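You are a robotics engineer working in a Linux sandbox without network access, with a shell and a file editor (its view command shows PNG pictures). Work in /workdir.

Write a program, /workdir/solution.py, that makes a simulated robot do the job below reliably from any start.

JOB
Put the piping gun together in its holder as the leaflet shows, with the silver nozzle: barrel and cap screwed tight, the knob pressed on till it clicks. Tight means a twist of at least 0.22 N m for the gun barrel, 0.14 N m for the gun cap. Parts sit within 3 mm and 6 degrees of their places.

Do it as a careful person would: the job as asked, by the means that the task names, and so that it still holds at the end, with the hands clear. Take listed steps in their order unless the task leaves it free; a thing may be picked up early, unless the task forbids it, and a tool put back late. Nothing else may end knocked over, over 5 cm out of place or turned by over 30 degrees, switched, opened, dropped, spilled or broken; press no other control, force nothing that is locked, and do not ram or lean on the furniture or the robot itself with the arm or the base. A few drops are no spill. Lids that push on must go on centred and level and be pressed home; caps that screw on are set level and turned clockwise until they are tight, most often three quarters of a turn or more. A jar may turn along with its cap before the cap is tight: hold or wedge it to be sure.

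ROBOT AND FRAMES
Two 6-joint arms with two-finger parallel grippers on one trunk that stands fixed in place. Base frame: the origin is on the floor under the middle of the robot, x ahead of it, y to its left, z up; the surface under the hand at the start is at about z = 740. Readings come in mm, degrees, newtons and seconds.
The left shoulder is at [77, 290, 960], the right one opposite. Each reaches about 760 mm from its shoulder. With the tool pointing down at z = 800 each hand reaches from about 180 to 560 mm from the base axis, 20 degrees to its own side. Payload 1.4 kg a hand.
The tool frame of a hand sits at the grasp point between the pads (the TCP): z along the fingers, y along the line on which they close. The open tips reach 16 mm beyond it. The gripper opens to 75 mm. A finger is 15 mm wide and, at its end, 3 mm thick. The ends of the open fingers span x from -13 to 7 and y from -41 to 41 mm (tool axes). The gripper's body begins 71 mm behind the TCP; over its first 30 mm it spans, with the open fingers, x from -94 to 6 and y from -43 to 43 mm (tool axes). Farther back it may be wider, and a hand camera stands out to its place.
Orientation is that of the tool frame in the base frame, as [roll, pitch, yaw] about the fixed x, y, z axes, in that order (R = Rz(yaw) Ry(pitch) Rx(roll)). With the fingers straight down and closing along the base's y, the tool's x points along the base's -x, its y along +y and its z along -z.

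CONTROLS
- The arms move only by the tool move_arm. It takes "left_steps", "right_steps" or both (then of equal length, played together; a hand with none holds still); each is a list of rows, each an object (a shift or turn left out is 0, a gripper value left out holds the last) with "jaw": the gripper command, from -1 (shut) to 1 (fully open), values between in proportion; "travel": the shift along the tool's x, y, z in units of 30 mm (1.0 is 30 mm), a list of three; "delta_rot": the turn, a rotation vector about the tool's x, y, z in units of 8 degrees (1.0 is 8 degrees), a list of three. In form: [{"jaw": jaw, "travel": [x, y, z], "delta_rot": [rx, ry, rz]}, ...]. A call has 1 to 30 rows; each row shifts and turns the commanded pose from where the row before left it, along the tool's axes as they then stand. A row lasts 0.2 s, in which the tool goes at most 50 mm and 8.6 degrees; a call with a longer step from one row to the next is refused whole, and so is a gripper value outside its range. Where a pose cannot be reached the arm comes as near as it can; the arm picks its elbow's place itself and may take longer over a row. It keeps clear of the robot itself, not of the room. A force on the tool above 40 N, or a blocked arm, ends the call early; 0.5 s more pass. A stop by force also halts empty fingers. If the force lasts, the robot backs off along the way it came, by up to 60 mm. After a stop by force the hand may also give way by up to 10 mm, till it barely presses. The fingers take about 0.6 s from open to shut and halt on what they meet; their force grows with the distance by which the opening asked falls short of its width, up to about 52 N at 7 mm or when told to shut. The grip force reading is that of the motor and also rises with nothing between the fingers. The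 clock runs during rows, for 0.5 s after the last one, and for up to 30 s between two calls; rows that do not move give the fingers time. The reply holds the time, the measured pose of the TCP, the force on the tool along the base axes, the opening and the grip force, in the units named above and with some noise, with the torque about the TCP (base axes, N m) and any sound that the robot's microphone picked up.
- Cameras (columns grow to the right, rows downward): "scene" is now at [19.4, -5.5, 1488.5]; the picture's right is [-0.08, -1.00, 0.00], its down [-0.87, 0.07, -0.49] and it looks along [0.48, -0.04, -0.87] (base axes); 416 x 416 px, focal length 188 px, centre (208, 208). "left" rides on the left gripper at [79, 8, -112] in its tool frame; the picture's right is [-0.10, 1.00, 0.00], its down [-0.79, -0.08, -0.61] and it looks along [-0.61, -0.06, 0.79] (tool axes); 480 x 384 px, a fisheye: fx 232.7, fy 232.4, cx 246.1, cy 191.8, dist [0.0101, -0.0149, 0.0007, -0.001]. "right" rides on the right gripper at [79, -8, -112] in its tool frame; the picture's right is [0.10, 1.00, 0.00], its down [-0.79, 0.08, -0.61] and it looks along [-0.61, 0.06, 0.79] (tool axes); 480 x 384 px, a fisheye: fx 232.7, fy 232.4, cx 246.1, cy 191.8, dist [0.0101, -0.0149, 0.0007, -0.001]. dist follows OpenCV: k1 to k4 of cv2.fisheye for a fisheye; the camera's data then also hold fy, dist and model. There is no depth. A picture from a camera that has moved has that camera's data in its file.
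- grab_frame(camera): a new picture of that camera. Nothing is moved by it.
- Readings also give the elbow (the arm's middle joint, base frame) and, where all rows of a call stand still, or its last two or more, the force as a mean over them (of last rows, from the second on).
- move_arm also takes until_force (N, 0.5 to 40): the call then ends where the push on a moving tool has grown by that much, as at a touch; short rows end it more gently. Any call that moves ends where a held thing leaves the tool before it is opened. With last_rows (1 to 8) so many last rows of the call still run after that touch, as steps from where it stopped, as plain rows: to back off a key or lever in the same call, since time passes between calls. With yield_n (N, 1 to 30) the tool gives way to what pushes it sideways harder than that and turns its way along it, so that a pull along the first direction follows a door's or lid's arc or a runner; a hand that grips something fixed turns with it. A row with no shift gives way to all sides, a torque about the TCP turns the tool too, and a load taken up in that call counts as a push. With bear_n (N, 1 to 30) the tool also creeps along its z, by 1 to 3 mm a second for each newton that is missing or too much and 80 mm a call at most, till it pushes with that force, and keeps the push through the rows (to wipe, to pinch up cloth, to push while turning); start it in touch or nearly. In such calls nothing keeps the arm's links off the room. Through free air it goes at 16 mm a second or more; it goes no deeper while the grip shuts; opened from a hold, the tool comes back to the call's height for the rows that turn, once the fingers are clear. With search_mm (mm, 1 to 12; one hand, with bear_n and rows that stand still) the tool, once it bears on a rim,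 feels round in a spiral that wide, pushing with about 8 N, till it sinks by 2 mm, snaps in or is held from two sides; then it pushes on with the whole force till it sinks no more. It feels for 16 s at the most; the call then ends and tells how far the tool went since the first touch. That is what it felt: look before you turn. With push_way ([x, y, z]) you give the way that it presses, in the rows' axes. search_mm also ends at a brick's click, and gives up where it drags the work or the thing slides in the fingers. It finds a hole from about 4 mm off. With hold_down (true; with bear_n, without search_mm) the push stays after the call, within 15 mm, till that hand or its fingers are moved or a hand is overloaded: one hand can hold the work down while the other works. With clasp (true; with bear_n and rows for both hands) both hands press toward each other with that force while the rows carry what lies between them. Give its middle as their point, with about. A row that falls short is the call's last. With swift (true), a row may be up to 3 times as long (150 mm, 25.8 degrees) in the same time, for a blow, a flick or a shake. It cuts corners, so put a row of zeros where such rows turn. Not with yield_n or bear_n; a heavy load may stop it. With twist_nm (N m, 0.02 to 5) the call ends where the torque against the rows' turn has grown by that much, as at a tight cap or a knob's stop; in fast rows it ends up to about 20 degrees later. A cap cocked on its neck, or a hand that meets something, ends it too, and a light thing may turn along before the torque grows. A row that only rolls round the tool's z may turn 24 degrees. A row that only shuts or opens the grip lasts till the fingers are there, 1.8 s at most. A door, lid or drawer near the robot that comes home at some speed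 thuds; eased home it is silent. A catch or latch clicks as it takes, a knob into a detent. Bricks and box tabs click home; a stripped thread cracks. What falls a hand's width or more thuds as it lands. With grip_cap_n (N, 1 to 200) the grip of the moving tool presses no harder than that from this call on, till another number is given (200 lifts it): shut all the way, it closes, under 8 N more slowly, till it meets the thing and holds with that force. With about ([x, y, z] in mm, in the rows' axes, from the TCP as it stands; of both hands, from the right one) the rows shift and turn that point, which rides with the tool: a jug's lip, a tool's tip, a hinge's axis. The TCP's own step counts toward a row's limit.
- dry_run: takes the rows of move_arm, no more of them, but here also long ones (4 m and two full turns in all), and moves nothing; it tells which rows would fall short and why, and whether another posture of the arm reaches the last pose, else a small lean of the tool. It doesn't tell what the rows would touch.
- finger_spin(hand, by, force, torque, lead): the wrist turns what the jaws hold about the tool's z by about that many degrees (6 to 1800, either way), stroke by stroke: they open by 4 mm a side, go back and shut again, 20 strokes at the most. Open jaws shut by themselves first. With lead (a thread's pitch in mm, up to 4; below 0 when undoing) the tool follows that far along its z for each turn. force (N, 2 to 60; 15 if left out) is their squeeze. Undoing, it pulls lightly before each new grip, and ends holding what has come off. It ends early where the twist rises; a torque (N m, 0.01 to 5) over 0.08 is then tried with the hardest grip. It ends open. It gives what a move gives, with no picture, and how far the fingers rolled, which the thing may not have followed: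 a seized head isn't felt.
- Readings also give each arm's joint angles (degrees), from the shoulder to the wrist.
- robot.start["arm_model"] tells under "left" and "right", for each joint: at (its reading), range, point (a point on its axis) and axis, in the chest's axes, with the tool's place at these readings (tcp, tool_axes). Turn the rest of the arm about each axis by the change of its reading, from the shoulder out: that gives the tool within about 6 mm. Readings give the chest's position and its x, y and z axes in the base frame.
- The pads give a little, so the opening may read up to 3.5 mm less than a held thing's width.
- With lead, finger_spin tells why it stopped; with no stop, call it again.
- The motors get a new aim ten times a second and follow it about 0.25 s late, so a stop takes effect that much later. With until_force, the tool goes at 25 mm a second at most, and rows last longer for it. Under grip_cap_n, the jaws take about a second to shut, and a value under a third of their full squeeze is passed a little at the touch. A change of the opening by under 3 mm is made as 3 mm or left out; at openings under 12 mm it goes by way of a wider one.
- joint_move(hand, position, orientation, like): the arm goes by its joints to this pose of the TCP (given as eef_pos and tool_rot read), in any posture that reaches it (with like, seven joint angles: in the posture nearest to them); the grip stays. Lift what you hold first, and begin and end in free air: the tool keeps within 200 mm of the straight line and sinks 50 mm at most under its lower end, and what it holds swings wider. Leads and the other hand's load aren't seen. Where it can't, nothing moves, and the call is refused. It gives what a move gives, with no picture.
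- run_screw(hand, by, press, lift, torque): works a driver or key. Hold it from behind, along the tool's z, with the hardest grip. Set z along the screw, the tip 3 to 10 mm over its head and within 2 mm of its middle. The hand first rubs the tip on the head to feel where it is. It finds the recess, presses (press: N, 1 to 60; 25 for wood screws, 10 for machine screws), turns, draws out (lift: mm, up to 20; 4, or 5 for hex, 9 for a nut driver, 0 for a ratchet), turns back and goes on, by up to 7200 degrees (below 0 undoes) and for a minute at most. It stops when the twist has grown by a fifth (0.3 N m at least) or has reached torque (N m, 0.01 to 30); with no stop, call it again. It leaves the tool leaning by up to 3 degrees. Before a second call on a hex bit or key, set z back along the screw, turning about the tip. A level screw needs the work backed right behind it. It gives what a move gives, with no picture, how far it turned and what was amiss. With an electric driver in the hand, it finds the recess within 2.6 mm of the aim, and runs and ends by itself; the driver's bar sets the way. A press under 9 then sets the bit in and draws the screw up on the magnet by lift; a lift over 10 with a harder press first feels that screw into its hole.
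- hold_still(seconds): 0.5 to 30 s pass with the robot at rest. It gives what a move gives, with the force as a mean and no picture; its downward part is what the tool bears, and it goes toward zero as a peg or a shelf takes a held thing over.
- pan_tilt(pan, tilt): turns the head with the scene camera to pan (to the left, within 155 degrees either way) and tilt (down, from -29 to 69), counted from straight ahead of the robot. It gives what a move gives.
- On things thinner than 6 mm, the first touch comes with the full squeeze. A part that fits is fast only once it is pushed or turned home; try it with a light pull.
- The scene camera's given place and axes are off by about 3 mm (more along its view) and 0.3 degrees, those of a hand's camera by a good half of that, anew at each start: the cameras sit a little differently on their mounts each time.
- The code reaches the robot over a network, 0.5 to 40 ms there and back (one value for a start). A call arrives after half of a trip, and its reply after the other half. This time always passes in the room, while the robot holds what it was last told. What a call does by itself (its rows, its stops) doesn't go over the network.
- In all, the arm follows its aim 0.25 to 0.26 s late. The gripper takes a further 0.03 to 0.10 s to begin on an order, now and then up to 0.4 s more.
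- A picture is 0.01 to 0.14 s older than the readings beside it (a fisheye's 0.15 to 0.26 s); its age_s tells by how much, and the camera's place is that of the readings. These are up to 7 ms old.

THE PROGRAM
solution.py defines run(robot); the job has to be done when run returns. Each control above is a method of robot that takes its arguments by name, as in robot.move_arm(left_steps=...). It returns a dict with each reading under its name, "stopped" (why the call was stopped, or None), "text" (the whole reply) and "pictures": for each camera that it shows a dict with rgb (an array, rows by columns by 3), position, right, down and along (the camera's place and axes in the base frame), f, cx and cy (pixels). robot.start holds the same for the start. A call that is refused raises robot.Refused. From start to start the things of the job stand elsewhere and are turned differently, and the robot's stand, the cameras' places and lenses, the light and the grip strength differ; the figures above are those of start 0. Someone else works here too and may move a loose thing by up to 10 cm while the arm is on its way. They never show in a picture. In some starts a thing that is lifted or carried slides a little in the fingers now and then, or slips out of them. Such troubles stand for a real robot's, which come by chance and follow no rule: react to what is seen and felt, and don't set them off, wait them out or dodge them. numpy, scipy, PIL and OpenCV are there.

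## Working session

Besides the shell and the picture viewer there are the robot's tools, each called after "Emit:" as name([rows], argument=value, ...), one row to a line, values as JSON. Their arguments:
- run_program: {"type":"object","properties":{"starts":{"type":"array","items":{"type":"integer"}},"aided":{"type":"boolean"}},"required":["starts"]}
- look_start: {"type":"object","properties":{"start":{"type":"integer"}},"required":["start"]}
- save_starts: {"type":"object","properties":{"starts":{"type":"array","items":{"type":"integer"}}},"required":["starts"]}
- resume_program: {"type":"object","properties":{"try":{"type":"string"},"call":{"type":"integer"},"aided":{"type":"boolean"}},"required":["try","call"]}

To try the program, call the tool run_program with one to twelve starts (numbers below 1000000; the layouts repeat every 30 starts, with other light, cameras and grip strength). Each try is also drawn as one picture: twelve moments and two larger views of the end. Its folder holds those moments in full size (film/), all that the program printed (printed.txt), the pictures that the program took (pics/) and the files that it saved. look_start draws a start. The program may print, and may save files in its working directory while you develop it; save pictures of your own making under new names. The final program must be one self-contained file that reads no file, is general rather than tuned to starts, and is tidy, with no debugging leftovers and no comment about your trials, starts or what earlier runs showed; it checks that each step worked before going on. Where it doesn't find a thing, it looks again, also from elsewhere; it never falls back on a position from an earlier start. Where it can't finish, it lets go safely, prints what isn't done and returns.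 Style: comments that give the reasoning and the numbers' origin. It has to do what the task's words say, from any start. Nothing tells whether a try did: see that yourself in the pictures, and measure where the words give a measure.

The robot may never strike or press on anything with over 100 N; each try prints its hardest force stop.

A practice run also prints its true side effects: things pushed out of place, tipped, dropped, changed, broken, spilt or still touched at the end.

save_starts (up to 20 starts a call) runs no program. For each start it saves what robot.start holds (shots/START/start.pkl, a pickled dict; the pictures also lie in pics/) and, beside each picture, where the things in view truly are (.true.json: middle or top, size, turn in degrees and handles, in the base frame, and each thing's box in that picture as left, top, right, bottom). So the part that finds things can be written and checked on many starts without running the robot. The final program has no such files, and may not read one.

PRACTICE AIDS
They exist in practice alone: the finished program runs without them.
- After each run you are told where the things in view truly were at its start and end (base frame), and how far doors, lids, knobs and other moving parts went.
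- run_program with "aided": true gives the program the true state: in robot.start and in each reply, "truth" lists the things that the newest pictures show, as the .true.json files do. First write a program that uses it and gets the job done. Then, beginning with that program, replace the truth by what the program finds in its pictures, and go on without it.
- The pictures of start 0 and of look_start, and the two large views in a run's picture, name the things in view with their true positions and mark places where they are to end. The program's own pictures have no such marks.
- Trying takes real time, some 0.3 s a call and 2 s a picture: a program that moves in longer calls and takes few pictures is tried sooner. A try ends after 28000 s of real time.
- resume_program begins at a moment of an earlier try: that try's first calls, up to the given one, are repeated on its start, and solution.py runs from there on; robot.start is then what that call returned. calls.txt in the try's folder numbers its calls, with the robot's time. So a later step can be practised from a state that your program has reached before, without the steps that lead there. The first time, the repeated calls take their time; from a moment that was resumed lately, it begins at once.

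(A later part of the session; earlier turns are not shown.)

```bash
cd /workdir && cat src/60_survey.py src/70_bench.py
```

```text
# ---------------------------------------------------------------- finding things by colour

TABLE = 740.
MAP_ORIGIN, MAP_CELL, MAP_SIZE = np.array([0., -800.]), 4., (250, 400)   # what the arms can sweep
TINT = {"holder": "dark", "collar": "pink", "nozzle": "grey", "barrel": "white",
        "plunger": "white", "cap": "pink", "sleeve": "green", "knob": "pink"}
# A lying part, by its shape: the height of its origin over the table, and the slope of its axis.
RIMS = {"collar": [(24.5, 0)], "nozzle": [(5.6, 23.3)], "barrel": [(20, 0)], "plunger": [(17, -4.7)],
        "cap": [(25.9, 0)], "sleeve": [(11.3, 0)], "knob": [(16.9, 0), (11, 26.6)]}


def map_cells():
    return MAP_ORIGIN + MAP_CELL * np.moveaxis(np.indices(MAP_SIZE), 0, -1)


def length_of(name):
    return max(centre[2] + half[2] for centre, half, _ in SHAPES[name].blocks)


def middle_of(name, pose):
    return carry(pose, Z * length_of(name) / 2)


def is_lying(pose):
    return abs(pose[2, 2]) < .7


def as_laid_out(name, pose):
    """Parts are laid out standing as they go into the gun; only the barrel lies."""
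    return is_lying(pose) if name == "barrel" else pose[2, 2] > .7


def hull_points(block):
    centre, (x, y, z), is_round = block
    corners = hexagon(2 * x * .93) if is_round else rectangle(x, y)
    return np.vstack([np.c_[corners, np.full(len(corners), s * z)] for s in (-1, 1)]) + centre


def resting_poses(name, step, nod=0):
    """The ways in which a thing can rest on the table, with its middle over the origin.

    With nod, the top of a lying part dips by so many degrees.
    """
    ways = [turn(2, a) for a in range(0, 180, step)] if name == "holder" else [np.eye(4)]
    if name not in ("holder", "plunger", "sleeve"):
        ways.append(shift(0, 0, length_of(name)) @ turn(1, 180))
    for radius, slope in RIMS.get(name, ()):
        lying = shift(0, 0, radius + nod / 3) @ turn(1, 90 - slope + nod) @ turn(2, 30)
        ways += [turn(2, a) @ lying for a in range(0, 360, step)]
    return [shift(*-middle_of(name, T)[:2], TABLE) @ T for T in ways]


@cache
def skin(name):
    """Points all over a thing's surface; the nozzle's cone is left out, for it mirrors the table."""
    grid = np.moveaxis(np.mgrid[-42:43:1.5, -69:70:1.5, -.8:137:1.5], 0, -1)
    solid = SHAPES[name].inside(grid)
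    points = grid[solid & ~ndimage.binary_erosion(solid)]
    return points[points[:, 2] > 24] if name == "nozzle" else points


class Colours:
    """A picture's colours as ratios to the table's, which takes out the light's and the lens's cast."""

    def __init__(self, picture, ground):
        """ground: cells of the map that are bare table for the most part."""
        self.picture = picture
        self.zoom = 2 if picture.dist is None else .35           # makes a pixel about 2 mm
        self.cell_pixels = self.pixels(np.dstack([map_cells(), np.full(MAP_SIZE, TABLE)]))
        usable, rgb = (cv2.resize(image, None, fx=self.zoom, fy=self.zoom,
                                  interpolation=cv2.INTER_LINEAR if self.zoom > 1 else cv2.INTER_AREA)
                       for image in (picture.usable, picture.rgb))
        self.seen = usable > 0
        sample = self.cell_pixels[ground & Picture.lookup(self.seen, self.cell_pixels)]
        if not len(sample):
            raise Trouble("the table is not in sight")
        rgb = (rgb + 4) / np.median(Picture.lookup(rgb + 4, sample), 0)
        logs, wide = np.log(rgb), np.log(cv2.GaussianBlur(rgb, (0, 0), 3))
        light, red, blue = logs.mean(-1), logs[..., 0] - logs[..., 1], logs[..., 2] - logs[..., 1]
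        # Against the blue-grey table, whose own ratios scatter by 0.02 and stay the same in shadow,
        # pink has red 0.5 and blue 0.1, green red -0.4, wood and gold blue -0.4 or less, and white,
        # steel and the holder red - blue 0.1 to 0.15. A black hole takes the hue of its rim.
        plain = ramp(red, .25, .15) * ramp(red, -.12, -.02) * ramp(blue, -.25, -.15)
        plain_rim = ramp(norm(wide - wide.mean(-1, keepdims=True)), .25, .15)
        grey = plain * ramp(red - blue, .03, .11)
        self.maps = {
            "table": ramp(np.hypot(red, blue), .085, .04) * ramp(light, -.7, -.45) * ramp(light, .35, .2),
            "pink": ramp(red, .12, .36) * ramp(blue, -.06, .02),
            "green": ramp(red, -.05, -.22),
            "white": grey * ramp(light, -.55, -.25),
            "dark": np.maximum(plain * ramp(light, -.3, -.5), plain_rim * ramp(light, -1, -1.2)),
            "grey": plain_rim * np.maximum(grey, ramp(light, -.5, -.8))}

    def pixels(self, points):
        return (self.picture.pixels(points) + .5) * self.zoom - .5

    def on_level(self, uv, z):
        return self.picture.on_level((uv + .5) / self.zoom - .5, z)

    def outline(self, name, pose, margin):
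        mask = np.zeros(self.seen.shape, np.uint8)
        for centre, half, is_round in SHAPES[name].blocks:
            uv = self.pixels(carry(pose, hull_points((centre, np.add(half, margin), is_round))))
            cv2.fillConvexPoly(mask, cv2.convexHull(np.round(uv).astype(np.int32)), 1)
        return mask > 0

    def table_top(self):
        """Of the map's cells: those within the table's edges, and those of them that are covered."""
        bare = (Picture.lookup(self.maps["table"], self.cell_pixels) > .5).astype(np.uint8)
        bare = cv2.morphologyEx(bare, cv2.MORPH_OPEN, np.ones((3, 3), np.uint8))
        _, labels, stats, _ = cv2.connectedComponentsWithStats(bare)
        if len(stats) < 2:
            raise Trouble("the table is not in sight")
        cells = cv2.findNonZero((labels == 1 + stats[1:, cv2.CC_STAT_AREA].argmax()).astype(np.uint8))
        # What hides a corner of the table lies outside the hull, but within the rectangle.
        hull, box = (ndimage.binary_erosion(cv2.fillConvexPoly(np.zeros_like(bare), corners, 1), iterations=2)
                     for corners in (cv2.convexHull(cells), np.int32(cv2.boxPoints(cv2.minAreaRect(cells)))))
        return hull, box & (bare == 0)

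    def keep_to(self, cells):
        """Leaves out all that lies off these cells of the map."""
        v, u = np.indices(self.seen.shape)
        index = (self.on_level(np.dstack([u, v]), TABLE)[..., :2] - MAP_ORIGIN) / MAP_CELL
        self.seen &= Picture.lookup(cells, index[..., ::-1])

    def table_around(self, name, pose):
        """The share of bare table in a band round a thing's outline."""
        band = self.outline(name, pose, 16) & ~self.outline(name, pose, 6) & self.seen
        return self.maps["table"][band].sum() / (band.sum() + 1)

    def tint(self, name):
        return (self.maps[TINT[name]] * self.seen).astype(np.float32)

    def match(self, name, pose, tint, reach=12):
        """Slides a thing's outline over its colour: the best overlap (Dice's, 0 to 1) and its pose."""
        uv = self.pixels(carry(pose, skin(name)))
        corner = np.floor(uv.min(0)).astype(int) - 5
        size = np.ceil(uv.max(0)).astype(int) + 6 - corner
        if size.max() > 250:
            return 0., pose
        shape = np.zeros(size[::-1], np.float32)
        shape[tuple(np.round(uv - corner).astype(int).T[::-1])] = 1
        shape = cv2.morphologyEx(shape, cv2.MORPH_CLOSE, np.ones((2, 2)))
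        around = cv2.dilate(shape, np.ones((9, 9)))
        shape = cv2.GaussianBlur(shape, (0, 0), 1)
        colour, seen = (cv2.warpAffine(image, np.c_[np.eye(2), reach - corner], tuple(size + 2 * reach))
                        for image in (tint, self.seen.astype(np.float32)))
        # What is out of sight counts as half a miss.
        both, theirs, ours = (cv2.matchTemplate(a, b, cv2.TM_CCORR) for a, b in (
            (colour, shape), (colour * colour, around), (.5 + .5 * seen, shape * shape)))
        overlap = 2 * both / (theirs + ours)
        moved = np.array(np.unravel_index(overlap.argmax(), overlap.shape))[::-1] - reach
        middle = carry(pose, skin(name).mean(0))
        return float(overlap.max()), shift(
            self.on_level(self.pixels(middle) + moved, middle[2]) - middle) @ pose

    def patches(self, name, step):
        """For each patch of a thing's colour: (overlap, pose) of each way in which it might rest there."""
        tint = self.tint(name)
        centre, (radius, _, _), _ = max(SHAPES[name].blocks, key=lambda block: block[1][0])
        glow = cv2.GaussianBlur(tint, (0, 0), radius / 3)
        v, u = np.nonzero((glow == cv2.dilate(glow, np.ones((15, 15)))) & (glow > .2))
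        ways = [(way, carry(way, centre)) for way in resting_poses(name, step)]
        for k in np.argsort(-glow[v, u])[:14]:
            yield [self.match(name, shift(self.on_level(np.array([u[k], v[k]]), bulk[2]) - bulk) @ way, tint)
                   for way, bulk in ways]

    def likeness(self, name, overlap, pose):
        if not as_laid_out(name, pose):
            return .7 * overlap
        if name in ("collar", "nozzle"):
            return overlap * (.5 + .5 * self.picture.hollow(pose, *((9, 23, 22) if name == "collar" else (3, 16, 33))))
        return overlap * (1 - .5 * (name == "cap") * self.picture.hollow(pose, 12, 21, 17))

    def candidates(self, name):
        """(Likeness, pose) of a thing at each patch of its colour, the best first."""
        found = [best((self.likeness(name, *way), way[1]) for way in ways)
                 for ways in self.patches(name, 15 if name in ("holder", "barrel", "plunger") else 45)]
        return ranked(item for item in found if item[0] > .3)

    def assign(self, names, holder):
        """name: its candidates, less those that another thing explains better."""
        # What lies far from the holder is more likely the mill's.
        left = {name: ranked((score * (1 - .3 * ramp(norm(pose[:2, 3] - holder[:2, 3]), 350, 550)), pose)
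                             for score, pose in self.candidates(name)) for name in names}
        done = {}
        while any(left.values()):
            name = max(left, key=lambda n: left[n][0][0] if left[n] else 0)
            done[name] = left.pop(name)
            taken = self.outline(name, done[name][0][1], 2)
            left = {n: [c for c in found if Picture.lookup(
                taken, self.pixels(carry(c[1], skin(n)))).mean() < .5] for n, found in left.items()}
        return done


# ---------------------------------------------------------------- free space

# Balls (x, y, z, radius) in the tool's frame. A finger's y counts outward from its pad.
FINGER_BALLS = np.array([(6, 1.5, 15, 1.5), (-1, 1.5, 15, 1.5), (3, 2, 6, 4), (-7, 2, 5, 4),
                         (1, 3, -6, 6), (-14, 3, -6, 6), (-1, 5, -22, 8), (-23, 5, -22, 9),
                         (-5, 11, -48, 13), (-26, 11, -46, 13), (-46, 11, -56, 13),
                         (-78, 10, -68, 14)], float)
BODY_BALLS = np.array([(x, y, -87, 18) for x in (-78, -55, -33, -10) for y in (-27, 0, 27)]
                      + [(-84, y, -72, 17) for y in (-28, 0, 28)]
                      + [(-44, 0, z, 47) for z in (-125, -165, -205)]
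                      + [(20, 0, -130, 22), (52, 0, -128, 20)], float)
CAMERA_RADIUS, FOREARM_RADII = 24, (45, 50, 62)      # the last one is the wrist's motor
# The robot's own body, as far as dry_run keeps the hand off it: the head's mast, the plinth on
# which the arms stand, and the radius about an arm's upper link.
BODY = [("mast", shift(0, 0, 1120), (40, 40, 380), True),
        ("plinth", shift(0, 0, 436), (160, 600, 436), False)]
UPPER_ARM_RADIUS = 52


def finger_balls(width):
    return np.vstack([(FINGER_BALLS + [0, width / 2, 0, 0]) * [1, s, 1, 1] for s in (-1, 1)])


def distance_from(points, pose, half, is_round):
    """From a box or an upright cylinder; below 0 inside it."""
    P = np.abs(carry(inverse(pose), points))
    if is_round:
        P[..., 0], P[..., 1] = np.hypot(P[..., 0], P[..., 1]), 0
    return norm(np.maximum(P - half, 0)) + np.minimum((P - half).max(-1), 0)


class Bench:
    """Where things are: the known ones by name and pose, all else as two maps of covered ground."""

    def __init__(self):
        self.places = {}
        self.open_cells = None       # cells of the map on which a part may lie
        self.tall = None             # cells that something tall covers
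        self.clutter = []            # (distance to the nearest covered cell, height)

    def map_table(self, top, covered):
        # Only the leaflets and the mill's body are over 130 mm across both ways.
        tall = cv2.morphologyEx(covered.astype(np.uint8), cv2.MORPH_OPEN, np.ones((33, 33)))
        self.tall = ndimage.binary_dilation(tall, iterations=4) & covered
        self.open_cells = top & ~self.tall

    def map_clutter(self, low):
        # The nozzle block and the mill's small parts are some 40 mm high, the leaflets 270.
        self.clutter = [(ndimage.distance_transform_edt(~cells) * MAP_CELL, TABLE + height)
                        for cells, height in ((low, 42), (self.tall, 270)) if cells.any()]

    def free_spots(self, name, wanted):
        """Three bare places of the table, well apart and as near as may be to the wanted one."""
        spots = map_cells()[ndimage.binary_erosion(self.open_cells, iterations=18)]
        gaps = self.distances(np.c_[spots, np.full(len(spots), TABLE + 10)])
        room = np.min([d for n, d in gaps.items() if n not in (name, "table")], 0) - length_of(name) / 2
        merit = np.minimum(room, 80) - norm(spots - wanted) / 5
        found = []
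        for _ in range(3):
            found.append(spots[merit.argmax()])
            merit[norm(spots - found[-1]) < 70] = -np.inf
        return found

    def distances(self, points):
        """name: the distance of each point from that thing."""
        found = {"table": points[..., 2] - TABLE}
        index = (points[..., 1::-1] - MAP_ORIGIN[::-1]) / MAP_CELL
        for k, (aside, top) in enumerate(self.clutter):
            found[k] = np.hypot(Picture.lookup(aside, index), np.maximum(points[..., 2] - top, 0))
        blocks = [(name, pose @ shift(centre), half, is_round) for name, pose in self.places.items()
                  for centre, half, is_round in SHAPES[name].blocks]
        for name, *block in blocks + BODY:
            found[name] = np.minimum(found.get(name, np.inf), distance_from(points, *block))
        return found

    def room(self, arm, q, width, near=(), load=None):
        """The arm's clearance in each posture. Fingers and load may touch the things in near."""
        frames = arm.model.links(q)
        close = [finger_balls(width)]
        if load is not None:
            name, held = load
            for centre, (r, _, h), _ in SHAPES[name].blocks:
                for z in np.linspace(-h, h, int(h / 10) + 2):
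                    ring = np.c_[hexagon(r * np.sqrt(3)), np.full(6, z)] + centre
                    close.append(np.c_[carry(held, ring), np.full(6, 2)])
        close = np.vstack(close)
        balls = np.vstack([close, BODY_BALLS, [*carry(arm.model.mount, -10 * Z), CAMERA_RADIUS]])
        forearm = carry(frames[2], np.linspace(.4, 1, 3)[:, None] * FOREARM)
        points = np.concatenate([carry(frames[-1], balls[:, :3]), forearm], -2)
        radii = np.r_[balls[:, 3], FOREARM_RADII]
        gaps = [(d - radii)[..., len(close) * (name in near):] for name, d in self.distances(points).items()]
        # The robot keeps clear of itself as though the fingers were wide open.
        balls = np.vstack([finger_balls(75), balls[2 * len(FINGER_BALLS):]])
        points = carry(frames[-1], balls[:, :3])
        own = carry(inverse(frames[1]) @ frames[-1], balls[:, :3])
        own[..., 2] -= np.clip(own[..., 2], 0, UPPER_ARM)
        own = [norm(own) - UPPER_ARM_RADIUS] + [distance_from(points, *block) for _, *block in BODY]
        return np.min([gap.min(-1) for gap in gaps + [d - balls[:, 3] for d in own]], 0)

    def costs(self, arm, tools, rise, width, near=(), load=None, least=2):
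        """How awkward it is to work at each of these poses, coming down by rise; inf if impossible."""
        q = np.array([arm.model.angles(shift(0, 0, z) @ tools)
                      for z in np.linspace(0, rise, int(np.ceil(rise / 30)) + 1)])
        reach, cost = joint_room(q).min(0), np.full(len(tools), np.inf)
        ok = reach > 3
        if ok.any():
            q = q[:, ok]
            room = self.room(arm, q, width, near, load).min(0)
            cost[ok] = np.where(room < least, np.inf,
                                2 * ramp(reach[ok], 18, 3) ** 2 + 4 * ramp(room, least + 22, least) ** 2
                                + (q[0, :, 5] / 90) ** 2 + ((q[0, :, 4] - 90) / 45) ** 2
                                + ramp(q[0, :, 0], 30, 70)       # reaching across the robot's middle
                                + sum(2 * ramp(norm(q[0] - bad), 30, 10) for bad in arm.mishaps))
        return cost

    def route(self, arm, goal, width):
        """Postures that lead to the goal with room to spare: the shortest way over a random roadmap."""
        load = (arm.holds, arm.held) if arm.holds else None
        ends = np.array([arm.q, goal])
        tools, ends_room = arm.model.tool(ends), self.room(arm, ends, width, load=load)
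        rng = np.random.default_rng(0)
        # Stops on the way: above or behind either end, and between them with the arm raised.
        rise = rng.uniform(10, 150, (40, 1, 1))
        lifted = (shift(rise * Z) @ tools @ shift(-rise * Z * rng.uniform(0, 2, (40, 1, 1)) ** 2)
                  @ turn(1, -rise[..., 0] * rng.uniform(0, .15, (40, 1))))
        between = ends[0] + rng.uniform(-.1, 1.1, (120, 1)) * (goal - ends[0]) + rng.uniform(
            0, 1, (120, 1)) * rng.normal((0, -20, -5, 0, 0, 0), (10, 10, 14, 18, 12, 12), (120, 6))
        stops = np.vstack([arm.model.angles(shift(rise[:8] * Z) @ tools).reshape(-1, 6),
                           arm.model.angles(lifted).reshape(-1, 6), between])
        stops = stops[joint_room(stops) > 2]

        for margin, slope in ((25, .25), (12, .1), (4, 0)):
            def is_free(q):
                # Near an end that has less room than the margin, as much as it has will do.
                away = norm(arm.model.tool(q)[:, None, :3, 3] - tools[:, :3, 3])
                need = np.minimum((ends_room - 1 + slope * away).min(-1), margin)
                return self.room(arm, q, width, load=load) >= need

            nodes = np.vstack([ends, stops[is_free(stops)]])
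            length = norm((nodes[:, None] - nodes) * (1, 1, 1, .8, .6, .5)) + 12    # 12 for a halt
            tested = set()
            for _ in range(250):
                total, before = csgraph.dijkstra(length, indices=1, return_predecessors=True)
                if total[0] > 1e4:
                    break
                path = [0]
                while path[-1] != 1:
                    path.append(before[path[-1]])
                for a, b in zip(path, path[1:]):
                    count = int(np.abs(nodes[a] - nodes[b]).max() / 1.5) + 2
                    if (a, b) not in tested and not is_free(np.linspace(nodes[a], nodes[b], count)).all():
                        length[a, b] = length[b, a] = 1e5
                        break
                    tested.add((a, b))
                else:
                    return nodes[path[1:]]
        raise Trouble("no free way for the arm")
```

```bash
cd /workdir && sed -n 1,350p src/80_job.py
```

```text
# ---------------------------------------------------------------- the parts

@dataclass
class Part:
    """Heights are those of its lower end over the table, from the sizes of what lies below it."""
    width: float         # between the pads
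    holds: tuple         # z on the part at which it may be pinched, the best first
    clear: float         # height at which it clears the gun so far
    entry: float         # height at which its close fit begins
    rest: float          # height at which it is let go
    seat: float          # height when it is home
    proof: float = .33   # share of its edges that shows it to be there; less for white on white
    lifts: tuple = ()    # further holds, good only for laying it down in another way
    twist: float = 0     # N m to tighten it to: over twice what is asked, for the reading is rough


# In the leaflet's order. The nozzle is let go where the fingers meet the collar, its tip in the hole.
PARTS = {
    "collar": Part(49, (19.5,), 58, 58, 50, 50, lifts=(10,)),
    "nozzle": Part(39, (32,), 72, 56, 52.5, 21.5, proof=.25),
    "barrel": Part(40, (62, 76, 45), 72, 72, 64, 55, proof=.24, twist=.5),
    "plunger": Part(12, (116,), 145, 145, 57.5, 57.5, proof=.22, lifts=(85, 55, 25)),
    "cap": Part(52, (12.5,), 193, 178, 142, 133, lifts=(7,), twist=.36),
    "sleeve": Part(23, (13,), 193, 193, 151, 151),
    "knob": Part(34, (15,), 193, 193, 184, 183.5),
}
# Parts that are open at one end: a radius inside that mouth, one on its rim, and whether it faces up.
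MOUTHS = {"collar": (18, 24.5, True), "cap": (17, 23.5, False), "knob": (2, 9, False)}
SQUEEZE = 35                                     # N, for carrying
THREAD_LEAD = 3                                  # mm a turn, on both threads
PARKED = np.array([-50., 0, 100, 70, 90, 0])     # out to the side, clear of the head's view
# Leans of the fingers against a part's axis. At 20 degrees the arm reaches farther than with the
# fingers straight down, and the hand's camera still sees the holder; a lying part needs more.
PITCHES = (20, 30, 10, 0, -15, -30, -45, -55, -65, 40, 50, 60, 70, 80, 90)


@dataclass
class Grip:
    arm: Arm
    tool: np.ndarray
    width: float         # to which the fingers open for it


def pinch(hold, pitch):
    """The tool's pose in a part's frame."""
    return shift(0, 0, hold) @ turn(1, -pitch) @ DOWN @ shift(-PINCH)


def spins(name):
    """Turns about its axis that leave a part looking the same."""
    return turn(2, np.arange(0, 360, 60 if name == "collar" else 10))


def opening(name, gap=11):
    return min(75, PARTS[name].width + 2 * gap)


def world_doubt(pose, about, *deviations):
    """A covariance given in the base's axes about a point, in the thing's own frame."""
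    A = adjoint(inverse(pose) @ shift(about))
    return A @ spread(*deviations) @ A.T


def grid(reach, step, first=X, second=Y):
    d = np.arange(-reach, reach + step / 2, step)
    return shift((d[:, None, None] * first + d[:, None] * second).reshape(-1, 3))


# ---------------------------------------------------------------- looking about

class Scout:
    """Moves the arms about the bench and keeps its picture of the bench up to date."""

    def __init__(self, robot):
        self.robot = robot
        self.arms = [Arm(robot, name) for name in SIDE]
        self.bench = Bench()
        self.places = self.bench.places
        self.done = []               # the parts that are home and fast
        self.eyes = []               # the places from which the hands have looked
        self.rng = np.random.default_rng(0)

    def home(self, z):
        return self.places["holder"] @ shift(0, 0, z)

    def off_axis(self, pose):
        return norm((pose - self.places["holder"])[:2, 3])

    # ---- moving

    def travel(self, arm, tool, width=None):
        """Takes an arm round all obstacles to a pose; the other one makes way first."""
        for other in self.arms:
            if other is not arm:
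                self.park(other)
        self.move(arm, arm.model.angles(tool), width)

    def move(self, arm, goal, width=None):
        if joint_room(goal) < 0:
            raise Trouble("the pose is out of the arm's reach")
        arm.anchor()
        arm.glide(self.bench.route(arm, goal, max(arm.width, width or 0)), width=width)

    def park(self, arm):
        if np.abs(arm.q - PARKED).max() > 3:
            self.move(arm, PARKED)

    # ---- the head's camera

    def overview(self, pan=0, tilt=56):
        self.robot.pan_tilt(pan=pan, tilt=tilt)
        return Colours(Picture(self.robot.grab_frame(camera="scene")["pictures"]["scene"]),
                       norm((map_cells() - (420, 0)) / (220, 330)) < 1)      # in front of the robot

    def first_survey(self):
        for arm in self.arms:                # nothing is known yet, but the way out is level and high
            arm.anchor()
            arm.glide([PARKED])
        for pan, tilt in ((0, 56), (15, 48), (-15, 64)):
            view = self.overview(pan, tilt)
            self.bench.map_table(*view.table_top())
            view.keep_to(self.bench.open_cells)
            found = view.candidates("holder")
            if found and found[0][0] > .6:
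                break
        else:
            raise Trouble("the holder is not in sight")
        holder = view.picture.fit("holder", found[0][1], spread(3, 3, .1, .01, .01, 6), {},
                                  reaches=(1.5,) * 3).pose
        self.places["holder"] = holder = shift(*holder[:2, 3], TABLE) @ turn(2, heading(holder[:3, 0]))
        for arm in self.arms:
            arm.model.allow_for(holder, spread(4, 4, 1, .2, .2, 1))
        self.sort_out(view)

    def survey(self):
        for arm in self.arms:
            self.park(arm)
        return self.sort_out(self.overview())

    def leave_out_gun(self, view):
        view.keep_to(self.bench.open_cells)
        for name in ("holder", *self.done):
            view.seen &= ~view.outline(name, self.places[name], 3)

    def sort_out(self, view):
        """Notes where the loose parts and all other things are; gives each part's likely poses."""
        self.leave_out_gun(view)
        found = view.assign([name for name in PARTS if name not in self.done], self.places["holder"])
        self.places.update({name: options[0][1] for name, options in found.items()})
        covered = view.table_top()[1] & self.bench.open_cells
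        for name, pose in self.places.items():
            covered &= ~Picture.lookup(view.outline(name, pose, 9), view.cell_pixels)
        self.bench.map_clutter(ndimage.binary_opening(covered, iterations=2))
        return found

    # ---- the hands' cameras

    def viewpoints(self, arm, target, spot, count, tilt=0, pitches=(-5, 45)):
        """Tool poses with the target near a spot (mean, scatter) of the tool's frame."""
        azimuth = heading(target - SHOULDER * [1, arm.side, 1])
        yaw, pitch, roll = self.rng.uniform((-80, pitches[0], -tilt), (80, pitches[1], tilt), (count, 3)).T
        return (shift(target) @ turn(2, azimuth + yaw) @ turn(0, roll) @ turn(1, -pitch) @ DOWN
                @ shift(-np.add(spot[0], self.rng.uniform(-1, 1, (count, 3)) * spot[1])))

    def look_at(self, target, distance, name, pitches=(-15, 45), facing=Z):
        """Takes the nearer hand to where nothing but the named part blocks its view of a point."""
        options = []
        for arm in self.arms:
            tools = self.viewpoints(arm, target, ((15, 0, distance), (5, 5, 15)), 90, pitches=pitches)
            eyes = carry(tools, arm.model.mount[:3, 3])
            gap = np.min([d for n, d in self.bench.distances(np.linspace(eyes, target, 12)[:-2]).items()
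                          if n not in (name, "table")], (0, 1))
            cost = (self.bench.costs(arm, tools, 0, 75, least=20) + 4 * ramp(gap, 35, 0)
                    + angle_between(eyes - target, facing) / 30
                    + sum(3 * ramp(norm(eyes - eye), 110, 40) for eye in self.eyes[-2:])    # a new side
                    + norm(target - SHOULDER * [1, arm.side, 1]) / 100)
            options.append((-cost.min(), arm, tools[cost.argmin()]))
        merit, arm, tool = best(options)
        if merit == -np.inf:
            raise Trouble(f"no hand can get a look at the {name}")
        self.travel(arm, tool, 75)
        self.eyes.append(carry(tool, arm.model.mount[:3, 3]))
        return arm

    def check_on_holder(self, arm, picture, search=False):
        """Corrects the arm's calibration, and with it the picture's pose, by the holder in it."""
        holder, start = self.places["holder"], None
        others = {**self.places, arm.holds: arm.load} if arm.holds else self.places
        if search:
            a = np.arange(-13, 13.1)
            sweep = (turn(0, a)[:, None] @ turn(1, a)).reshape(-1, 4, 4)
            start = best(picture.best_of("holder", picture.pose @ turn(2, roll) @ sweep
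                                         @ inverse(picture.pose) @ holder, others)
                         for roll in (-6, -3, 0, 3, 6))[1]
        A = adjoint(inverse(holder) @ picture.pose)
        fit = picture.fit("holder", holder, 4 * A @ arm.model.camera_doubt(arm.q) @ A.T, others, start,
                          (6, 4, 3, 2, 2, 1.5) if search else (4, 3, 2, 1.5))
        if fit.score < .38:
            return False
        A = adjoint(inverse(fit.pose) @ picture.pose)
        arm.model.learn(arm.q, holder @ inverse(fit.pose) @ picture.pose, A.T @ fit.information @ A)
        picture.pose = arm.model.camera(arm.q)[0]
        return True

    def calibrate(self, arm):
        """Looks at the holder from six sides, each the one that the arm is least sure of."""
        target, good = carry(self.places["holder"], 35 * Z), 0
        for _ in range(14):
            spot = ((5, 0, 150), (10, 10, 20)) if good == 0 else ((15, 0, 135), (30, 55, 45))
            tools = self.viewpoints(arm, target, spot, 80, tilt=20 * (good > 0))
            cost = self.bench.costs(arm, tools, 0, 75, least=45 if good < 2 else 25)
            postures = arm.model.angles(tools)
            for k in np.flatnonzero(cost < np.inf) if good else ():
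                cost[k] = .3 * cost[k] - np.log(np.linalg.det(arm.model.camera_doubt(postures[k])))
            if cost.min() == np.inf:
                continue
            self.travel(arm, tools[cost.argmin()], 75)
            good += self.check_on_holder(arm, arm.look(), search=True)
            if good == 6:
                return
        raise Trouble(f"the {arm.name} hand's camera does not make out the holder")

    def fit_at_rest(self, picture, name, guess, reach, turns=(0,)):
        """Fits a resting part, which may be off the guess by reach and by these turns."""
        middle = shift(middle_of(name, guess))
        start = best(picture.best_of(name, grid(reach, 2) @ middle @ turn(2, a) @ inverse(middle) @ guess,
                                     self.places) for a in turns)[1]
        doubt = world_doubt(start, middle_of(name, start), 5, 5, 1.5, .6, .6, 8)
        return picture.fit(name, start, doubt, self.places, reaches=(4, 3, 2, 2, 1.5))

    def recognise(self, picture, name, target):
        """The pose of a loose part near a point, if its edges, its colour and its surroundings agree."""
        view = Colours(picture, self.bench.open_cells)
        self.leave_out_gun(view)
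        by_colour = [pose for _, pose in ranked(way for ways in view.patches(name, 10) for way in ways)
                     if norm(middle_of(name, pose) - target) < 80]
        spot = shift(*(middle_of(name, by_colour[0]) if by_colour else target)[:2], 0)
        by_edges = ranked(picture.best_of(name, grid(24, 2) @ spot @ way, self.places)
                          for way in resting_poses(name, 15))
        guesses = ([pose for pose in by_colour if is_lying(pose)][:4] + [pose for _, pose in by_edges[:3]]
                   + [pose for pose in by_colour if not is_lying(pose)][:4])
        options, tint = [], view.tint(name)
        for guess in guesses:
            turns = (-5, 0, 5) if is_lying(guess) else range(0, 60, 6) if name == "collar" else (0,)
            fit = self.fit_at_rest(picture, name, guess, 8, turns)
            overlap = view.match(name, fit.pose, tint, reach=1)[0]
            merit = fit.score + .5 * overlap
            if name in MOUTHS and not is_lying(guess):           # the outline hardly tells the ends apart
                inner, outer, mouth_up = MOUTHS[name]
                upright = fit.pose[2, 2] > 0
                hollow = picture.hollow(fit.pose, inner, outer, length_of(name) * upright)
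                merit -= .4 * abs(hollow - (upright == mouth_up))
            options.append((merit, fit, overlap))
        _, fit, overlap = best(options)
        if fit.score < .3 or overlap < .4 or view.table_around(name, fit.pose) < .3:
            return None
        if name != "barrel":
            return fit.pose
        (merit, pose), (other, _) = ranked(
            (end.score + picture.last_line(end.pose, self.places) / 2, end.pose)
            for end in (fit, self.fit_at_rest(picture, name, fit.pose @ END_FOR_END, 2)))
        return pose if merit - other > .06 else None

    def inspect(self, name):
        """Measures from close by where a loose part is and which way up; tells whether it is there.

        If it does not rest as the parts are laid out, views from two sides have to agree.
        """
        seen = False
        for look in range(4):
            guess = self.places[name]
            target = middle_of(name, guess)
            mouth = guess[:3, 2] * (seen and name == "nozzle" and is_lying(guess))
            arm = self.look_at(target, 85 + .6 * length_of(name), name, facing=Z + mouth)
            pose = self.recognise(arm.look(), name, target)
            if pose is None:
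                if look and not seen:
                    break
                continue
            self.places[name] = pose
            if as_laid_out(name, pose) or seen and (
                    norm(middle_of(name, pose) - target) < 8 and angle_between(pose[:3, 2], guess[:3, 2]) < 15):
                return True
            seen = True
        return False

    def search(self, name):
        """Likely poses of a part: by the head's camera, then by the hands' over each patch of the table."""
        last = self.places.get(name)
        for score, pose in self.survey().get(name, [])[:2]:
            yield pose
        if last is not None and self.off_axis(last) > 40:
            yield shift(0, 0, min(0, TABLE + 20 - last[2, 3])) @ last
        for offset in ((90, 0), (60, -190), (60, 190), (-130, -190), (-130, 190), (-130, 0)):
            try:
                arm = self.look_at(self.home(0)[:3, 3] + (*offset, 0), 190, name, pitches=(-10, 20))
            except Trouble:
                continue
            view = Colours(arm.look(), self.bench.open_cells)
            self.leave_out_gun(view)
            loose = [other for other in PARTS if other not in self.done]
            for score, pose in view.assign(loose, self.places["holder"]).get(name, [])[:1]:
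                yield pose

    def find(self, name):
        for pose in self.search(name):
            self.places[name] = pose
            if self.inspect(name):
                return
        raise Trouble(f"the {name} is nowhere to be seen")

    def measure_load(self, arm, picture):
        """Updates the held part's pose in the hand.

        Its weight, or a push from below, slides it up or down and swings it about the pads. Seen from
        the side a part's distance is vague, so other shifts are tried only where these do not fit.
        """
        name, tool = arm.holds, picture.pose @ inverse(arm.model.lens())
        pads, A = tool @ shift(PINCH), adjoint(inverse(arm.taken) @ shift(PINCH))
        up = unit(tool[2, :3] * (1, 0, 1))
        slide = A @ np.r_[3 * up, 0, 0, 0]
        for shifts, swings, doubt in (
                (shift(np.outer(np.arange(-9, 9.1, 1.5), up)), range(-9, 10, 3), (1, 1.5, 1, 1.5, 2.5, 1.5)),
                (grid(12, 2, X, Z), range(-32, 33, 4), (3, 1.5, 3, 2, 5, 2))):
            options = [picture.best_of(name, pads @ shifts @ turn(1, a) @ shift(-PINCH) @ arm.taken, {})
                       for a in swings]
            start = best((merit - abs(a) / 200, pose) for a, (merit, pose) in zip(swings, options))[1]
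            fit = picture.fit(name, start, A @ spread(*doubt) @ A.T + np.outer(slide, slide), {})
            if fit.score > .42:
                break
        if fit.score < .3:
            raise Trouble(f"the {name} is not in the fingers as it should be")
        arm.held = inverse(tool) @ fit.pose

    def measure_on_gun(self, arm, name):
        """Looks for a part on the gun's axis; notes its pose and tells whether it is there."""
        picture, part = arm.look(), PARTS[name]
        self.check_on_holder(arm, picture)
        heights = np.arange(part.seat - 3, (part.rest if part.twist else part.seat) + 10)
        start = picture.best_of(name, self.home(0) @ shift(np.outer(heights, Z)), self.places)[1]
        fit = picture.fit(name, start, world_doubt(start, middle_of(name, start), .7, .7, 1.5, 1.5, 1.5, 3),
                          self.places, reaches=(3, 2, 2, 1.5))
        there = fit.score > part.proof and (name != "nozzle" or picture.steel_in(self.places["collar"]))
        if there:
            self.places[name] = fit.pose
        return there

    def sits(self, name, highest):
```

```bash
cd /workdir && sed -n 351,700p src/80_job.py; cat src/90_run.py; cat dev/t_load.py
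```

```text
        """Whether the part, as last measured, stands on the gun's axis no higher than that."""
        pose = self.places[name]
        return (self.off_axis(pose) < 2.5 and angle_between(pose[:3, 2], Z) < 4
                and pose[2, 3] - TABLE < highest)

    def confirm(self, name, highest, arm=None):
        """Whether pictures show it sitting so: from where the arm is, else from two other places."""
        for k in range(arm is None, 3):
            if k:
                top = PARTS[name].seat + length_of(name)
                arm = self.look_at(carry(self.home(top), -10 * Z), 80, name,
                                   pitches=(-15, 10) if name == "nozzle" else (0, 30))
            if self.measure_on_gun(arm, name) and self.sits(name, highest):
                return True
        return False


# ---------------------------------------------------------------- the job

class Job(Scout):

    # ---- choosing grips

    def grips(self, name, pose, pitches, holds, least):
        """(Cost, grip) of the best way to pinch a resting part, for each arm, lean and hold."""
        spun = pose
        if is_lying(pose) and name != "collar":
            spun = pose @ turn(2, heading(pose[2, :2]))      # so that one of the spins closes level
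        for arm, pitch, (rank, hold) in product(self.arms, pitches, enumerate(holds)):
            tools = spun @ spins(name) @ pinch(hold, pitch)
            tools = tools[(tools[:, 2, 2] < -.45) & (np.abs(tools[:, 2, 1]) < .55)]
            options = [(-np.inf, None)]
            for gap, penalty in ((11, 0), (5, 2.5)) if len(tools) else ():     # the narrow one in a tight spot
                # Where the tips would touch the table, they take the part a little higher.
                width = opening(name, gap)
                tips = [(x, y, 16) for x in (-2, 7) for y in (-width / 2 - 3, width / 2 + 3)]
                lift = np.maximum(0, TABLE + 2 - carry(tools, tips)[..., 2].min(1))
                raised = shift(np.outer(lift, Z)) @ tools
                cost = self.bench.costs(arm, raised, 45, width, (name, "table"), least=least)
                cost += np.where(lift < 5, 3 * np.abs(tools[:, 2, 1]) + lift / 3, np.inf)
                options.append((-cost.min() - penalty - rank, Grip(arm, raised[cost.argmin()], width)))
            merit, found = best(options)
            if merit > -np.inf:
                yield -merit + abs(pitch - 20) / 35, found

    def approaches(self, arm, name, held):
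        """Tool poses that hold the part at rest on the gun, and what it costs to get there."""
        part = PARTS[name]
        tools = self.home(part.rest) @ spins(name) @ inverse(held)
        cost = self.bench.costs(arm, tools, part.clear + 20 - part.rest, opening(name, 7),
                                ("holder", name, *self.done))
        too_low = carry(inverse(held), PINCH)[2] < min(part.holds) - 15      # fingers would hit the gun
        return tools, cost + (np.inf if too_low else 0)

    def direct_grip(self, name, pose, least=2):
        """The grip that best takes a part from this pose to the gun, or None."""
        merit, found = best([(-np.inf, None)] + [
            (-cost - self.approaches(grip.arm, name, inverse(grip.tool) @ pose)[1].min(), grip)
            for cost, grip in self.grips(name, pose, PITCHES, PARTS[name].holds, least)])
        return found

    def parkings(self, arm, name, held, drop=0):
        """Poses on the table to which this grip can take the part, or to within drop; the best first."""
        ways = [(way, is_lying(way) + 9 * (way[2, 2] < -.7)) for way in resting_poses(name, 30)
                if name != "nozzle" or way[2, 2] < .7]                       # its tip is no stand
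        # Between the camera and the gripper's body the hand cannot quite turn an upturned part on to
        # its side, but from 12 degrees short of that the part falls there by itself.
        ways += [(way, 4) for way in resting_poses(name, 30, nod=12) if is_lying(way) and name in MOUTHS]
        options = []
        for spot, (way, penalty) in product(self.bench.free_spots(name, (400, 170 * arm.side)), ways):
            poses = shift(*spot, 0) @ way @ turn(2, np.arange(0, 360, 10))
            poses = poses[(poses @ inverse(held))[:, 2, 2] < -.45]
            if len(poses):
                tools = shift(0, 0, drop) @ poses @ inverse(held)
                cost = self.bench.costs(arm, tools, 45 - drop, opening(name), (name, "table"))
                cost += 6 * np.abs(tools[:, 2, 1]) + penalty
                options.append((-cost.min(), poses[cost.argmin()]))
        return [pose for merit, pose in ranked(options)[:12] if merit > -np.inf]

    def choose_grip(self, name):
        """A grip that takes the part to the gun, or else one that lays it down in a better way.

        The hand's outline is drawn some 4 mm too wide, which is given up where nothing else will do.
        """
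        pose, holds, spare = self.places[name], PARTS[name].holds + PARTS[name].lifts, None
        for least in (2, -4):
            grip = self.direct_grip(name, pose, least)
            if grip:
                return grip
            for _, grip in ranked((-cost, grip) for cost, grip in
                                  self.grips(name, pose, range(-165, 181, 15), holds, least))[:16]:
                poses = self.parkings(grip.arm, name, inverse(grip.tool) @ pose)
                if any(self.direct_grip(name, parked) for parked in poses):
                    return grip
                if poses and not spare:
                    spare = grip
        if not spare:
            raise Trouble(f"the {name} lies where no grip takes it")
        return spare

    # ---- picking and placing

    def pick(self, name):
        part = PARTS[name]
        grip = self.choose_grip(name)
        arm, tool = grip.arm, grip.tool
        hold = Z * carry(inverse(self.places[name]) @ tool, PINCH)
        self.travel(arm, shift(0, 0, 45) @ tool, grip.width)
        # It may be moved while the hand is on its way, so it is measured again at the last moment.
        for height in (18, 0):
            before = self.places[name]
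            fit = self.fit_at_rest(arm.look(), name, before, 6)
            if fit.score < part.proof:
                raise Trouble(f"the {name} is no longer there")
            self.places[name] = fit.pose
            tool = shift(carry(fit.pose, hold) - carry(before, hold)) @ tool
            if height:
                arm.slide(shift(0, 0, height) @ tool)
        arm.push(arm.miss(tool, PINCH) * (.8, .8, 1) + Z, rows=4)
        arm.settle(tool, within=1, height=1.2)
        arm.close(SQUEEZE)
        if abs(arm.width - part.width) > 5:
            raise Trouble(f"the fingers have not got the {name}")
        held = inverse(arm.tool) @ self.places.pop(name)
        arm.holds = name
        arm.taken = arm.held = shift(-Y * carry(held, hold)[1]) @ held     # the fingers centre it
        arm.rise(45)
        self.measure_load(arm, arm.look())
        return arm

    def let_go(self, arm):
        name = arm.holds
        arm.open(opening(name, 7))
        self.places[name], arm.holds = arm.load, None
        arm.rise(45)

    def put_down(self, arm):
        name = arm.holds
        poses = self.parkings(arm, name, arm.held) + self.parkings(arm, name, arm.held, drop=10)
        if not poses:
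            raise Trouble(f"there is no place to put the {name} down")
        pose = next((pose for pose in poses if self.direct_grip(name, pose)), poses[0])
        self.travel(arm, shift(0, 0, 45) @ pose @ inverse(arm.held))
        self.measure_load(arm, arm.look())
        arm.slide(shift(0, 0, 10) @ pose @ inverse(arm.held))
        arm.sink(pose @ inverse(arm.held), PINCH, np.inf, 2)
        self.let_go(arm)

    def tool_for(self, arm, z):
        """The tool's pose that has the held part on the gun's axis, with the least turn."""
        spin = heading((inverse(self.home(z)) @ arm.load)[:3, 0])
        if arm.holds == "collar":
            spin -= wrap(spin, 60)
        return self.home(z) @ turn(2, spin) @ inverse(arm.held)

    def take_aim(self, arm, z):
        """One picture gives both the holder and the held part, so the arm's own errors drop out."""
        arm.slide(self.tool_for(arm, z))
        picture = arm.look()
        self.check_on_holder(arm, picture)
        self.measure_load(arm, picture)

    def put_on(self, arm):
        name, part = arm.holds, PARTS[arm.holds]
        tools, cost = self.approaches(arm, name, arm.held)
        if cost.min() == np.inf:
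            self.put_down(arm)
            raise Trouble(f"the {name} has to be taken anew")
        self.travel(arm, shift(0, 0, part.clear + 20 - part.rest) @ tools[cost.argmin()])
        self.take_aim(arm, part.clear + 14)
        # If it lands on a rim, it is tried again a little aside: the chamfers catch about 1.5 mm.
        for aside in ((0, 0), (0, 0), (1.4, 0), (-1.4, 0), (0, 1.4), (0, -1.4)):
            self.take_aim(arm, part.entry + 8)
            tool, foot = shift(*aside, 0) @ self.tool_for(arm, part.rest), arm.held[:3, 3]
            gap = arm.sink(tool, foot, part.entry - part.rest - 3, 3.5)
            for radius in (2.5, 5):
                if gap > 3.5:
                    arm.rub(radius)
                    arm.relax()
                    gap = arm.sink(tool, foot, part.entry - part.rest - 3, 3.5)
            if gap <= 3.5 or name == "nozzle" and gap < 9:
                self.let_go(arm)
                return
            arm.relax()
            arm.rise(max(0, part.entry + 8 - part.rest - gap))
        arm.rise(part.clear + 12 - part.entry)
        self.put_down(arm)
        raise Trouble(f"the {name} does not go in")

    # ---- fastening

    def plan_stroke(self, name):
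        """The arm, and its poses 7.5 degrees apart, for the longest easy turn of a part on the gun."""
        options, hold = [], {"barrel": 76, "cap": 11.5, "knob": 15}[name]
        for arm in self.arms:
            azimuth = heading(self.places["holder"][:3, 3] - SHOULDER * [1, arm.side, 1])
            for pitch in (15, 25, 35, 45):
                tools = (shift(self.home(PARTS[name].seat)[:3, 3])
                         @ turn(2, azimuth - np.arange(-90, 91, 7.5)) @ pinch(hold, pitch))
                cost = self.bench.costs(arm, tools, 8, opening(name), (name, *self.done))
                above = self.bench.costs(arm, tools, 40, opening(name), (name, *self.done))
                labels, count = ndimage.label(cost < 4)
                for run in (labels == k + 1 for k in range(count)):
                    if above[run].min() < np.inf:
                        merit = run.sum() - pitch / 6 - above[run].min() + (np.abs(arm.q - PARKED).max() > 3)
                        options.append((merit, arm, tools[run], above[run].argmin()))
        if not options:
            raise Trouble(f"no hand reaches the {name} on the gun")
        return best(options)[1:]

    def twist(self, arm):
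        """N m against a clockwise turn: the lesser of what the motors and what their lag tell.

        Turning freely they show 0.07 N m and 0.7 degrees; a degree more takes 0.155 N m or over.
        """
        lever = (arm.tool - self.places["holder"])[:3, 3] / 1000
        felt = (arm.reading("wrist_torque") + np.cross(lever, arm.reading("contact_force")))[2]
        lag = wrap(heading(arm.tool[:3, 1]) - heading(arm.model.tool(arm.aim)[:3, 1]))
        return min(felt - .07, .155 * (lag - .7))

    def swing_round(self, start, first, last):
        """Poses from one clockwise angle about the gun's axis to another, a row apart."""
        axis = shift(self.places["holder"][:3, 3])
        angles = np.linspace(first, last, int(abs(last - first) / 7.6) + 2)[1:]
        return axis @ turn(2, -angles) @ inverse(axis) @ start

    def stroke(self, arm, name, start, sweep, step, squeeze, limit):
        """Grips and turns a part until the sweep ends or the twist passes the limit, and lets go."""
        arm.settle(start, within=1.5, height=2.5, tries=3)
        arm.close(squeeze)
        if abs(arm.width - PARTS[name].width) > 5:
            raise Trouble(f"the fingers have not got the {name}")
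        angle = twist = 0
        while angle < sweep and twist < limit:
            # The hand follows the thread down and bears on it with 2 N, so that it takes.
            drop, ahead = arm.miss(start, PINCH)[2] + TRAIL, min(sweep, angle + step)
            arm.follow(shift(0, 0, -drop) @ self.swing_round(start, angle, ahead), arm.give(-2 * Z, PINCH))
            angle, twist = ahead, self.twist(arm)
        arm.open(opening(name, 8))
        return angle, twist

    def screw(self, arm, name, tools, middle):
        """Runs it down with a grip so light that the pads slip at the stop, then tightens it slowly."""
        part, sweep = PARTS[name], 7.5 * (len(tools) - 1)
        angle, left, snug = 7.5 * middle, 1.5 * 360 * (part.rest - part.seat) / THREAD_LEAD, False
        while left > 0:
            arm.follow(self.swing_round(tools[0], angle, 0))
            if snug:
                angle, twist = self.stroke(arm, name, tools[0], min(sweep, 50), 2, 45, part.twist)
            else:
                angle, twist = self.stroke(arm, name, tools[0], sweep, 15, 18, .12)
            if snug and twist >= part.twist:
                arm.follow(self.swing_round(tools[0], angle, 7.5 * middle))
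                return
            left, snug = left - angle, twist >= .12
        raise Trouble(f"the {name}'s thread does not take")

    def press(self, arm, tool):
        """Pushes the knob down the rod, 2 N harder each time, until it is heard to click."""
        arm.settle(tool, within=1, height=1.5)
        arm.close(200)
        start = arm.q
        for force in range(4, 31, 2):
            arm.play([start + arm.give(-force * Z, PINCH)] * 2)
            if any(sound in arm.reply.get("heard", "") for sound in ("snap", "click")):
                arm.open(opening("knob", 8))
                return
        raise Trouble("the knob does not click")

    def fasten(self, name):
        arm, tools, middle = self.plan_stroke(name)
        self.travel(arm, shift(0, 0, 40) @ tools[middle], opening(name))
        self.check_on_holder(arm, arm.look())
        arm.slide(tools[middle])
        if name == "knob":
            self.press(arm, tools[middle])
        else:
            self.screw(arm, name, tools, middle)
        arm.rise(40)
        return arm

    # ---- the steps in their order

    def recover(self, name):
        """After a trouble: notes a lost load, opens empty fingers and takes the hands up."""
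        for arm in self.arms:
            if np.abs(arm.q - PARKED).max() > 3:
                arm.mishaps.append(arm.q)
                if arm.holds:
                    arm.play([arm.q] * 3)
                    if abs(arm.width - PARTS[name].width) > 5:
                        self.places[name], arm.holds = arm.load, None
                if not arm.holds:
                    arm.open(opening(name))
                on_gun = arm.holds and self.off_axis(arm.load) < 15
                arm.rise(max(10, TABLE + PARTS[name].clear + 20 - arm.load[2, 3]) if on_gun else 45)

    def add(self, name):
        part = PARTS[name]
        loose = part.seat + 2.5 if name == "nozzle" else part.rest + 4
        arm = next((arm for arm in self.arms if arm.holds), None)
        if arm or name not in self.places or self.off_axis(self.places[name]) > 40 or not self.confirm(name, loose):
            if not arm:
                self.find(name)
                arm = self.pick(name)
            self.put_on(arm)
            if not self.confirm(name, loose, arm):
                raise Trouble(f"the {name} does not sit on the gun")
        if part.twist or name == "knob":
            if not self.confirm(name, part.seat + 2.5, self.fasten(name)):
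                raise Trouble(f"the {name} is not home")
        self.places[name] = self.home(part.seat)
        self.done.append(name)

    def assemble(self):
        self.first_survey()
        for arm in self.arms:
            self.calibrate(arm)
        for name in PARTS:
            for attempt in range(10):
                try:
                    if attempt:
                        self.recover(name)
                    self.add(name)
                    print(f"The {name} is in place.")
                    break
                except (Trouble, self.robot.Refused) as trouble:
                    print(f"Trouble: {trouble}.")
            else:
                raise Trouble(f"the {name} could not be fitted")

    def withdraw(self):
        for arm in self.arms:
            try:
                if arm.holds:
                    self.put_down(arm)
            except (Trouble, self.robot.Refused):        # then straight down, on whatever is there
                arm.sink(shift(0, 0, TABLE - arm.load[2, 3]) @ arm.tool, PINCH, np.inf, 2)
                self.let_go(arm)
        for arm in self.arms:
            self.park(arm)


def run(robot):
    job = Job(robot)
    for step in (job.assemble, job.withdraw):
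        try:
            step()
        except (Trouble, robot.Refused) as trouble:
            print(f"Stopped: {trouble}.")
    left = [name for name in PARTS if name not in job.done]
    print(f"Not done: {', '.join(left)}." if left else "The piping gun is put together.")
from inhand import *
D=load();np.set_printoptions(precision=1,suppress=True)
class A_:pass
def estimator(dt,sw,use_held=True,bonus=.0,margin=.1):
    def f(arm,picture):
        name, tool = arm.holds, picture.pose @ inverse(arm.lens)
        pads, A = tool @ shift(PINCH), adjoint(inverse(arm.taken) @ shift(PINCH))
        up=unit(tool[2, :3] * (1, 0, 1))
        slide = A @ np.r_[3 * up, 0, 0, 0]
        doubt=A @ spread(dt,1.5,dt,1,sw(name),1) @ A.T + np.outer(slide, slide)
        ways=shift(np.outer(np.arange(-9, 9.1, 1.5), up))
        starts=[picture.best_of(name, pads @ ways @ shift(-PINCH) @ arm.taken, {})[1]]
        if use_held:starts.insert(0,tool@arm.held)
        fit=best((f.score,f) for f in (picture.fit(name,tool@arm.taken,doubt,{},s,reaches=R) for s in starts))[1]
        wide=False
        if fit.score<.42:
            swings=range(-32,33,4)
            options=[picture.best_of(name, pads @ grid(12,2,X,Z) @ turn(1, a) @ shift(-PINCH) @ arm.taken, {}) for a in swings]
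            start = best((merit - abs(a) / 200, pose) for a, (merit, pose) in zip(swings, options))[1]
            other=picture.fit(name,start,A@spread(3,1.5,3,2,5,2)@A.T,{})
            if other.score>fit.score+margin:fit=other;arm.taken=inverse(tool)@fit.pose;wide=True
        arm.held=inverse(tool)@fit.pose
        return fit,wide
    return f
def test(f,names=PARTS,verbose=False):
    for name in names:
        E=[];Sc=[];I=[];W=[];T=[]
        for c in D:
            if c['name']!=name:continue
            a=A_();a.holds=name;a.taken=a.held=c['taken']
            for p in c['pics']:
                a.lens=p['lens'];fit,wide=f(a,picture(p));Sc.append((round(fit.score,2),c['run'],p['n']))
                if wide:W.append((c['run'],p['n'],round(fit.score,2)))
                if near(c,p) and p['truth']['tilt']<90:(T if p['touched'] else E).append(error(c,p,fit.pose));I+=[] if p['touched'] else [(c['run'],p['n'])]
        E=np.array(E);print('%-8s'%name,'mean',E.mean(0),'sd',E.std(0),'max',abs(E).max(0),'touched max',np.abs(T).max(0) if T else '','wide',W)
        if verbose:print('    low',sorted(Sc)[:5],'worst',[(I[k],E[k]) for k in np.argsort(-norm(E[:,:3]))[:3]])
if __name__=='__main__':
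    R=eval(sys.argv[2]) if sys.argv[2:] else (6,4,3,2,2,1.5)
    test(eval(sys.argv[1]),verbose=True)
```

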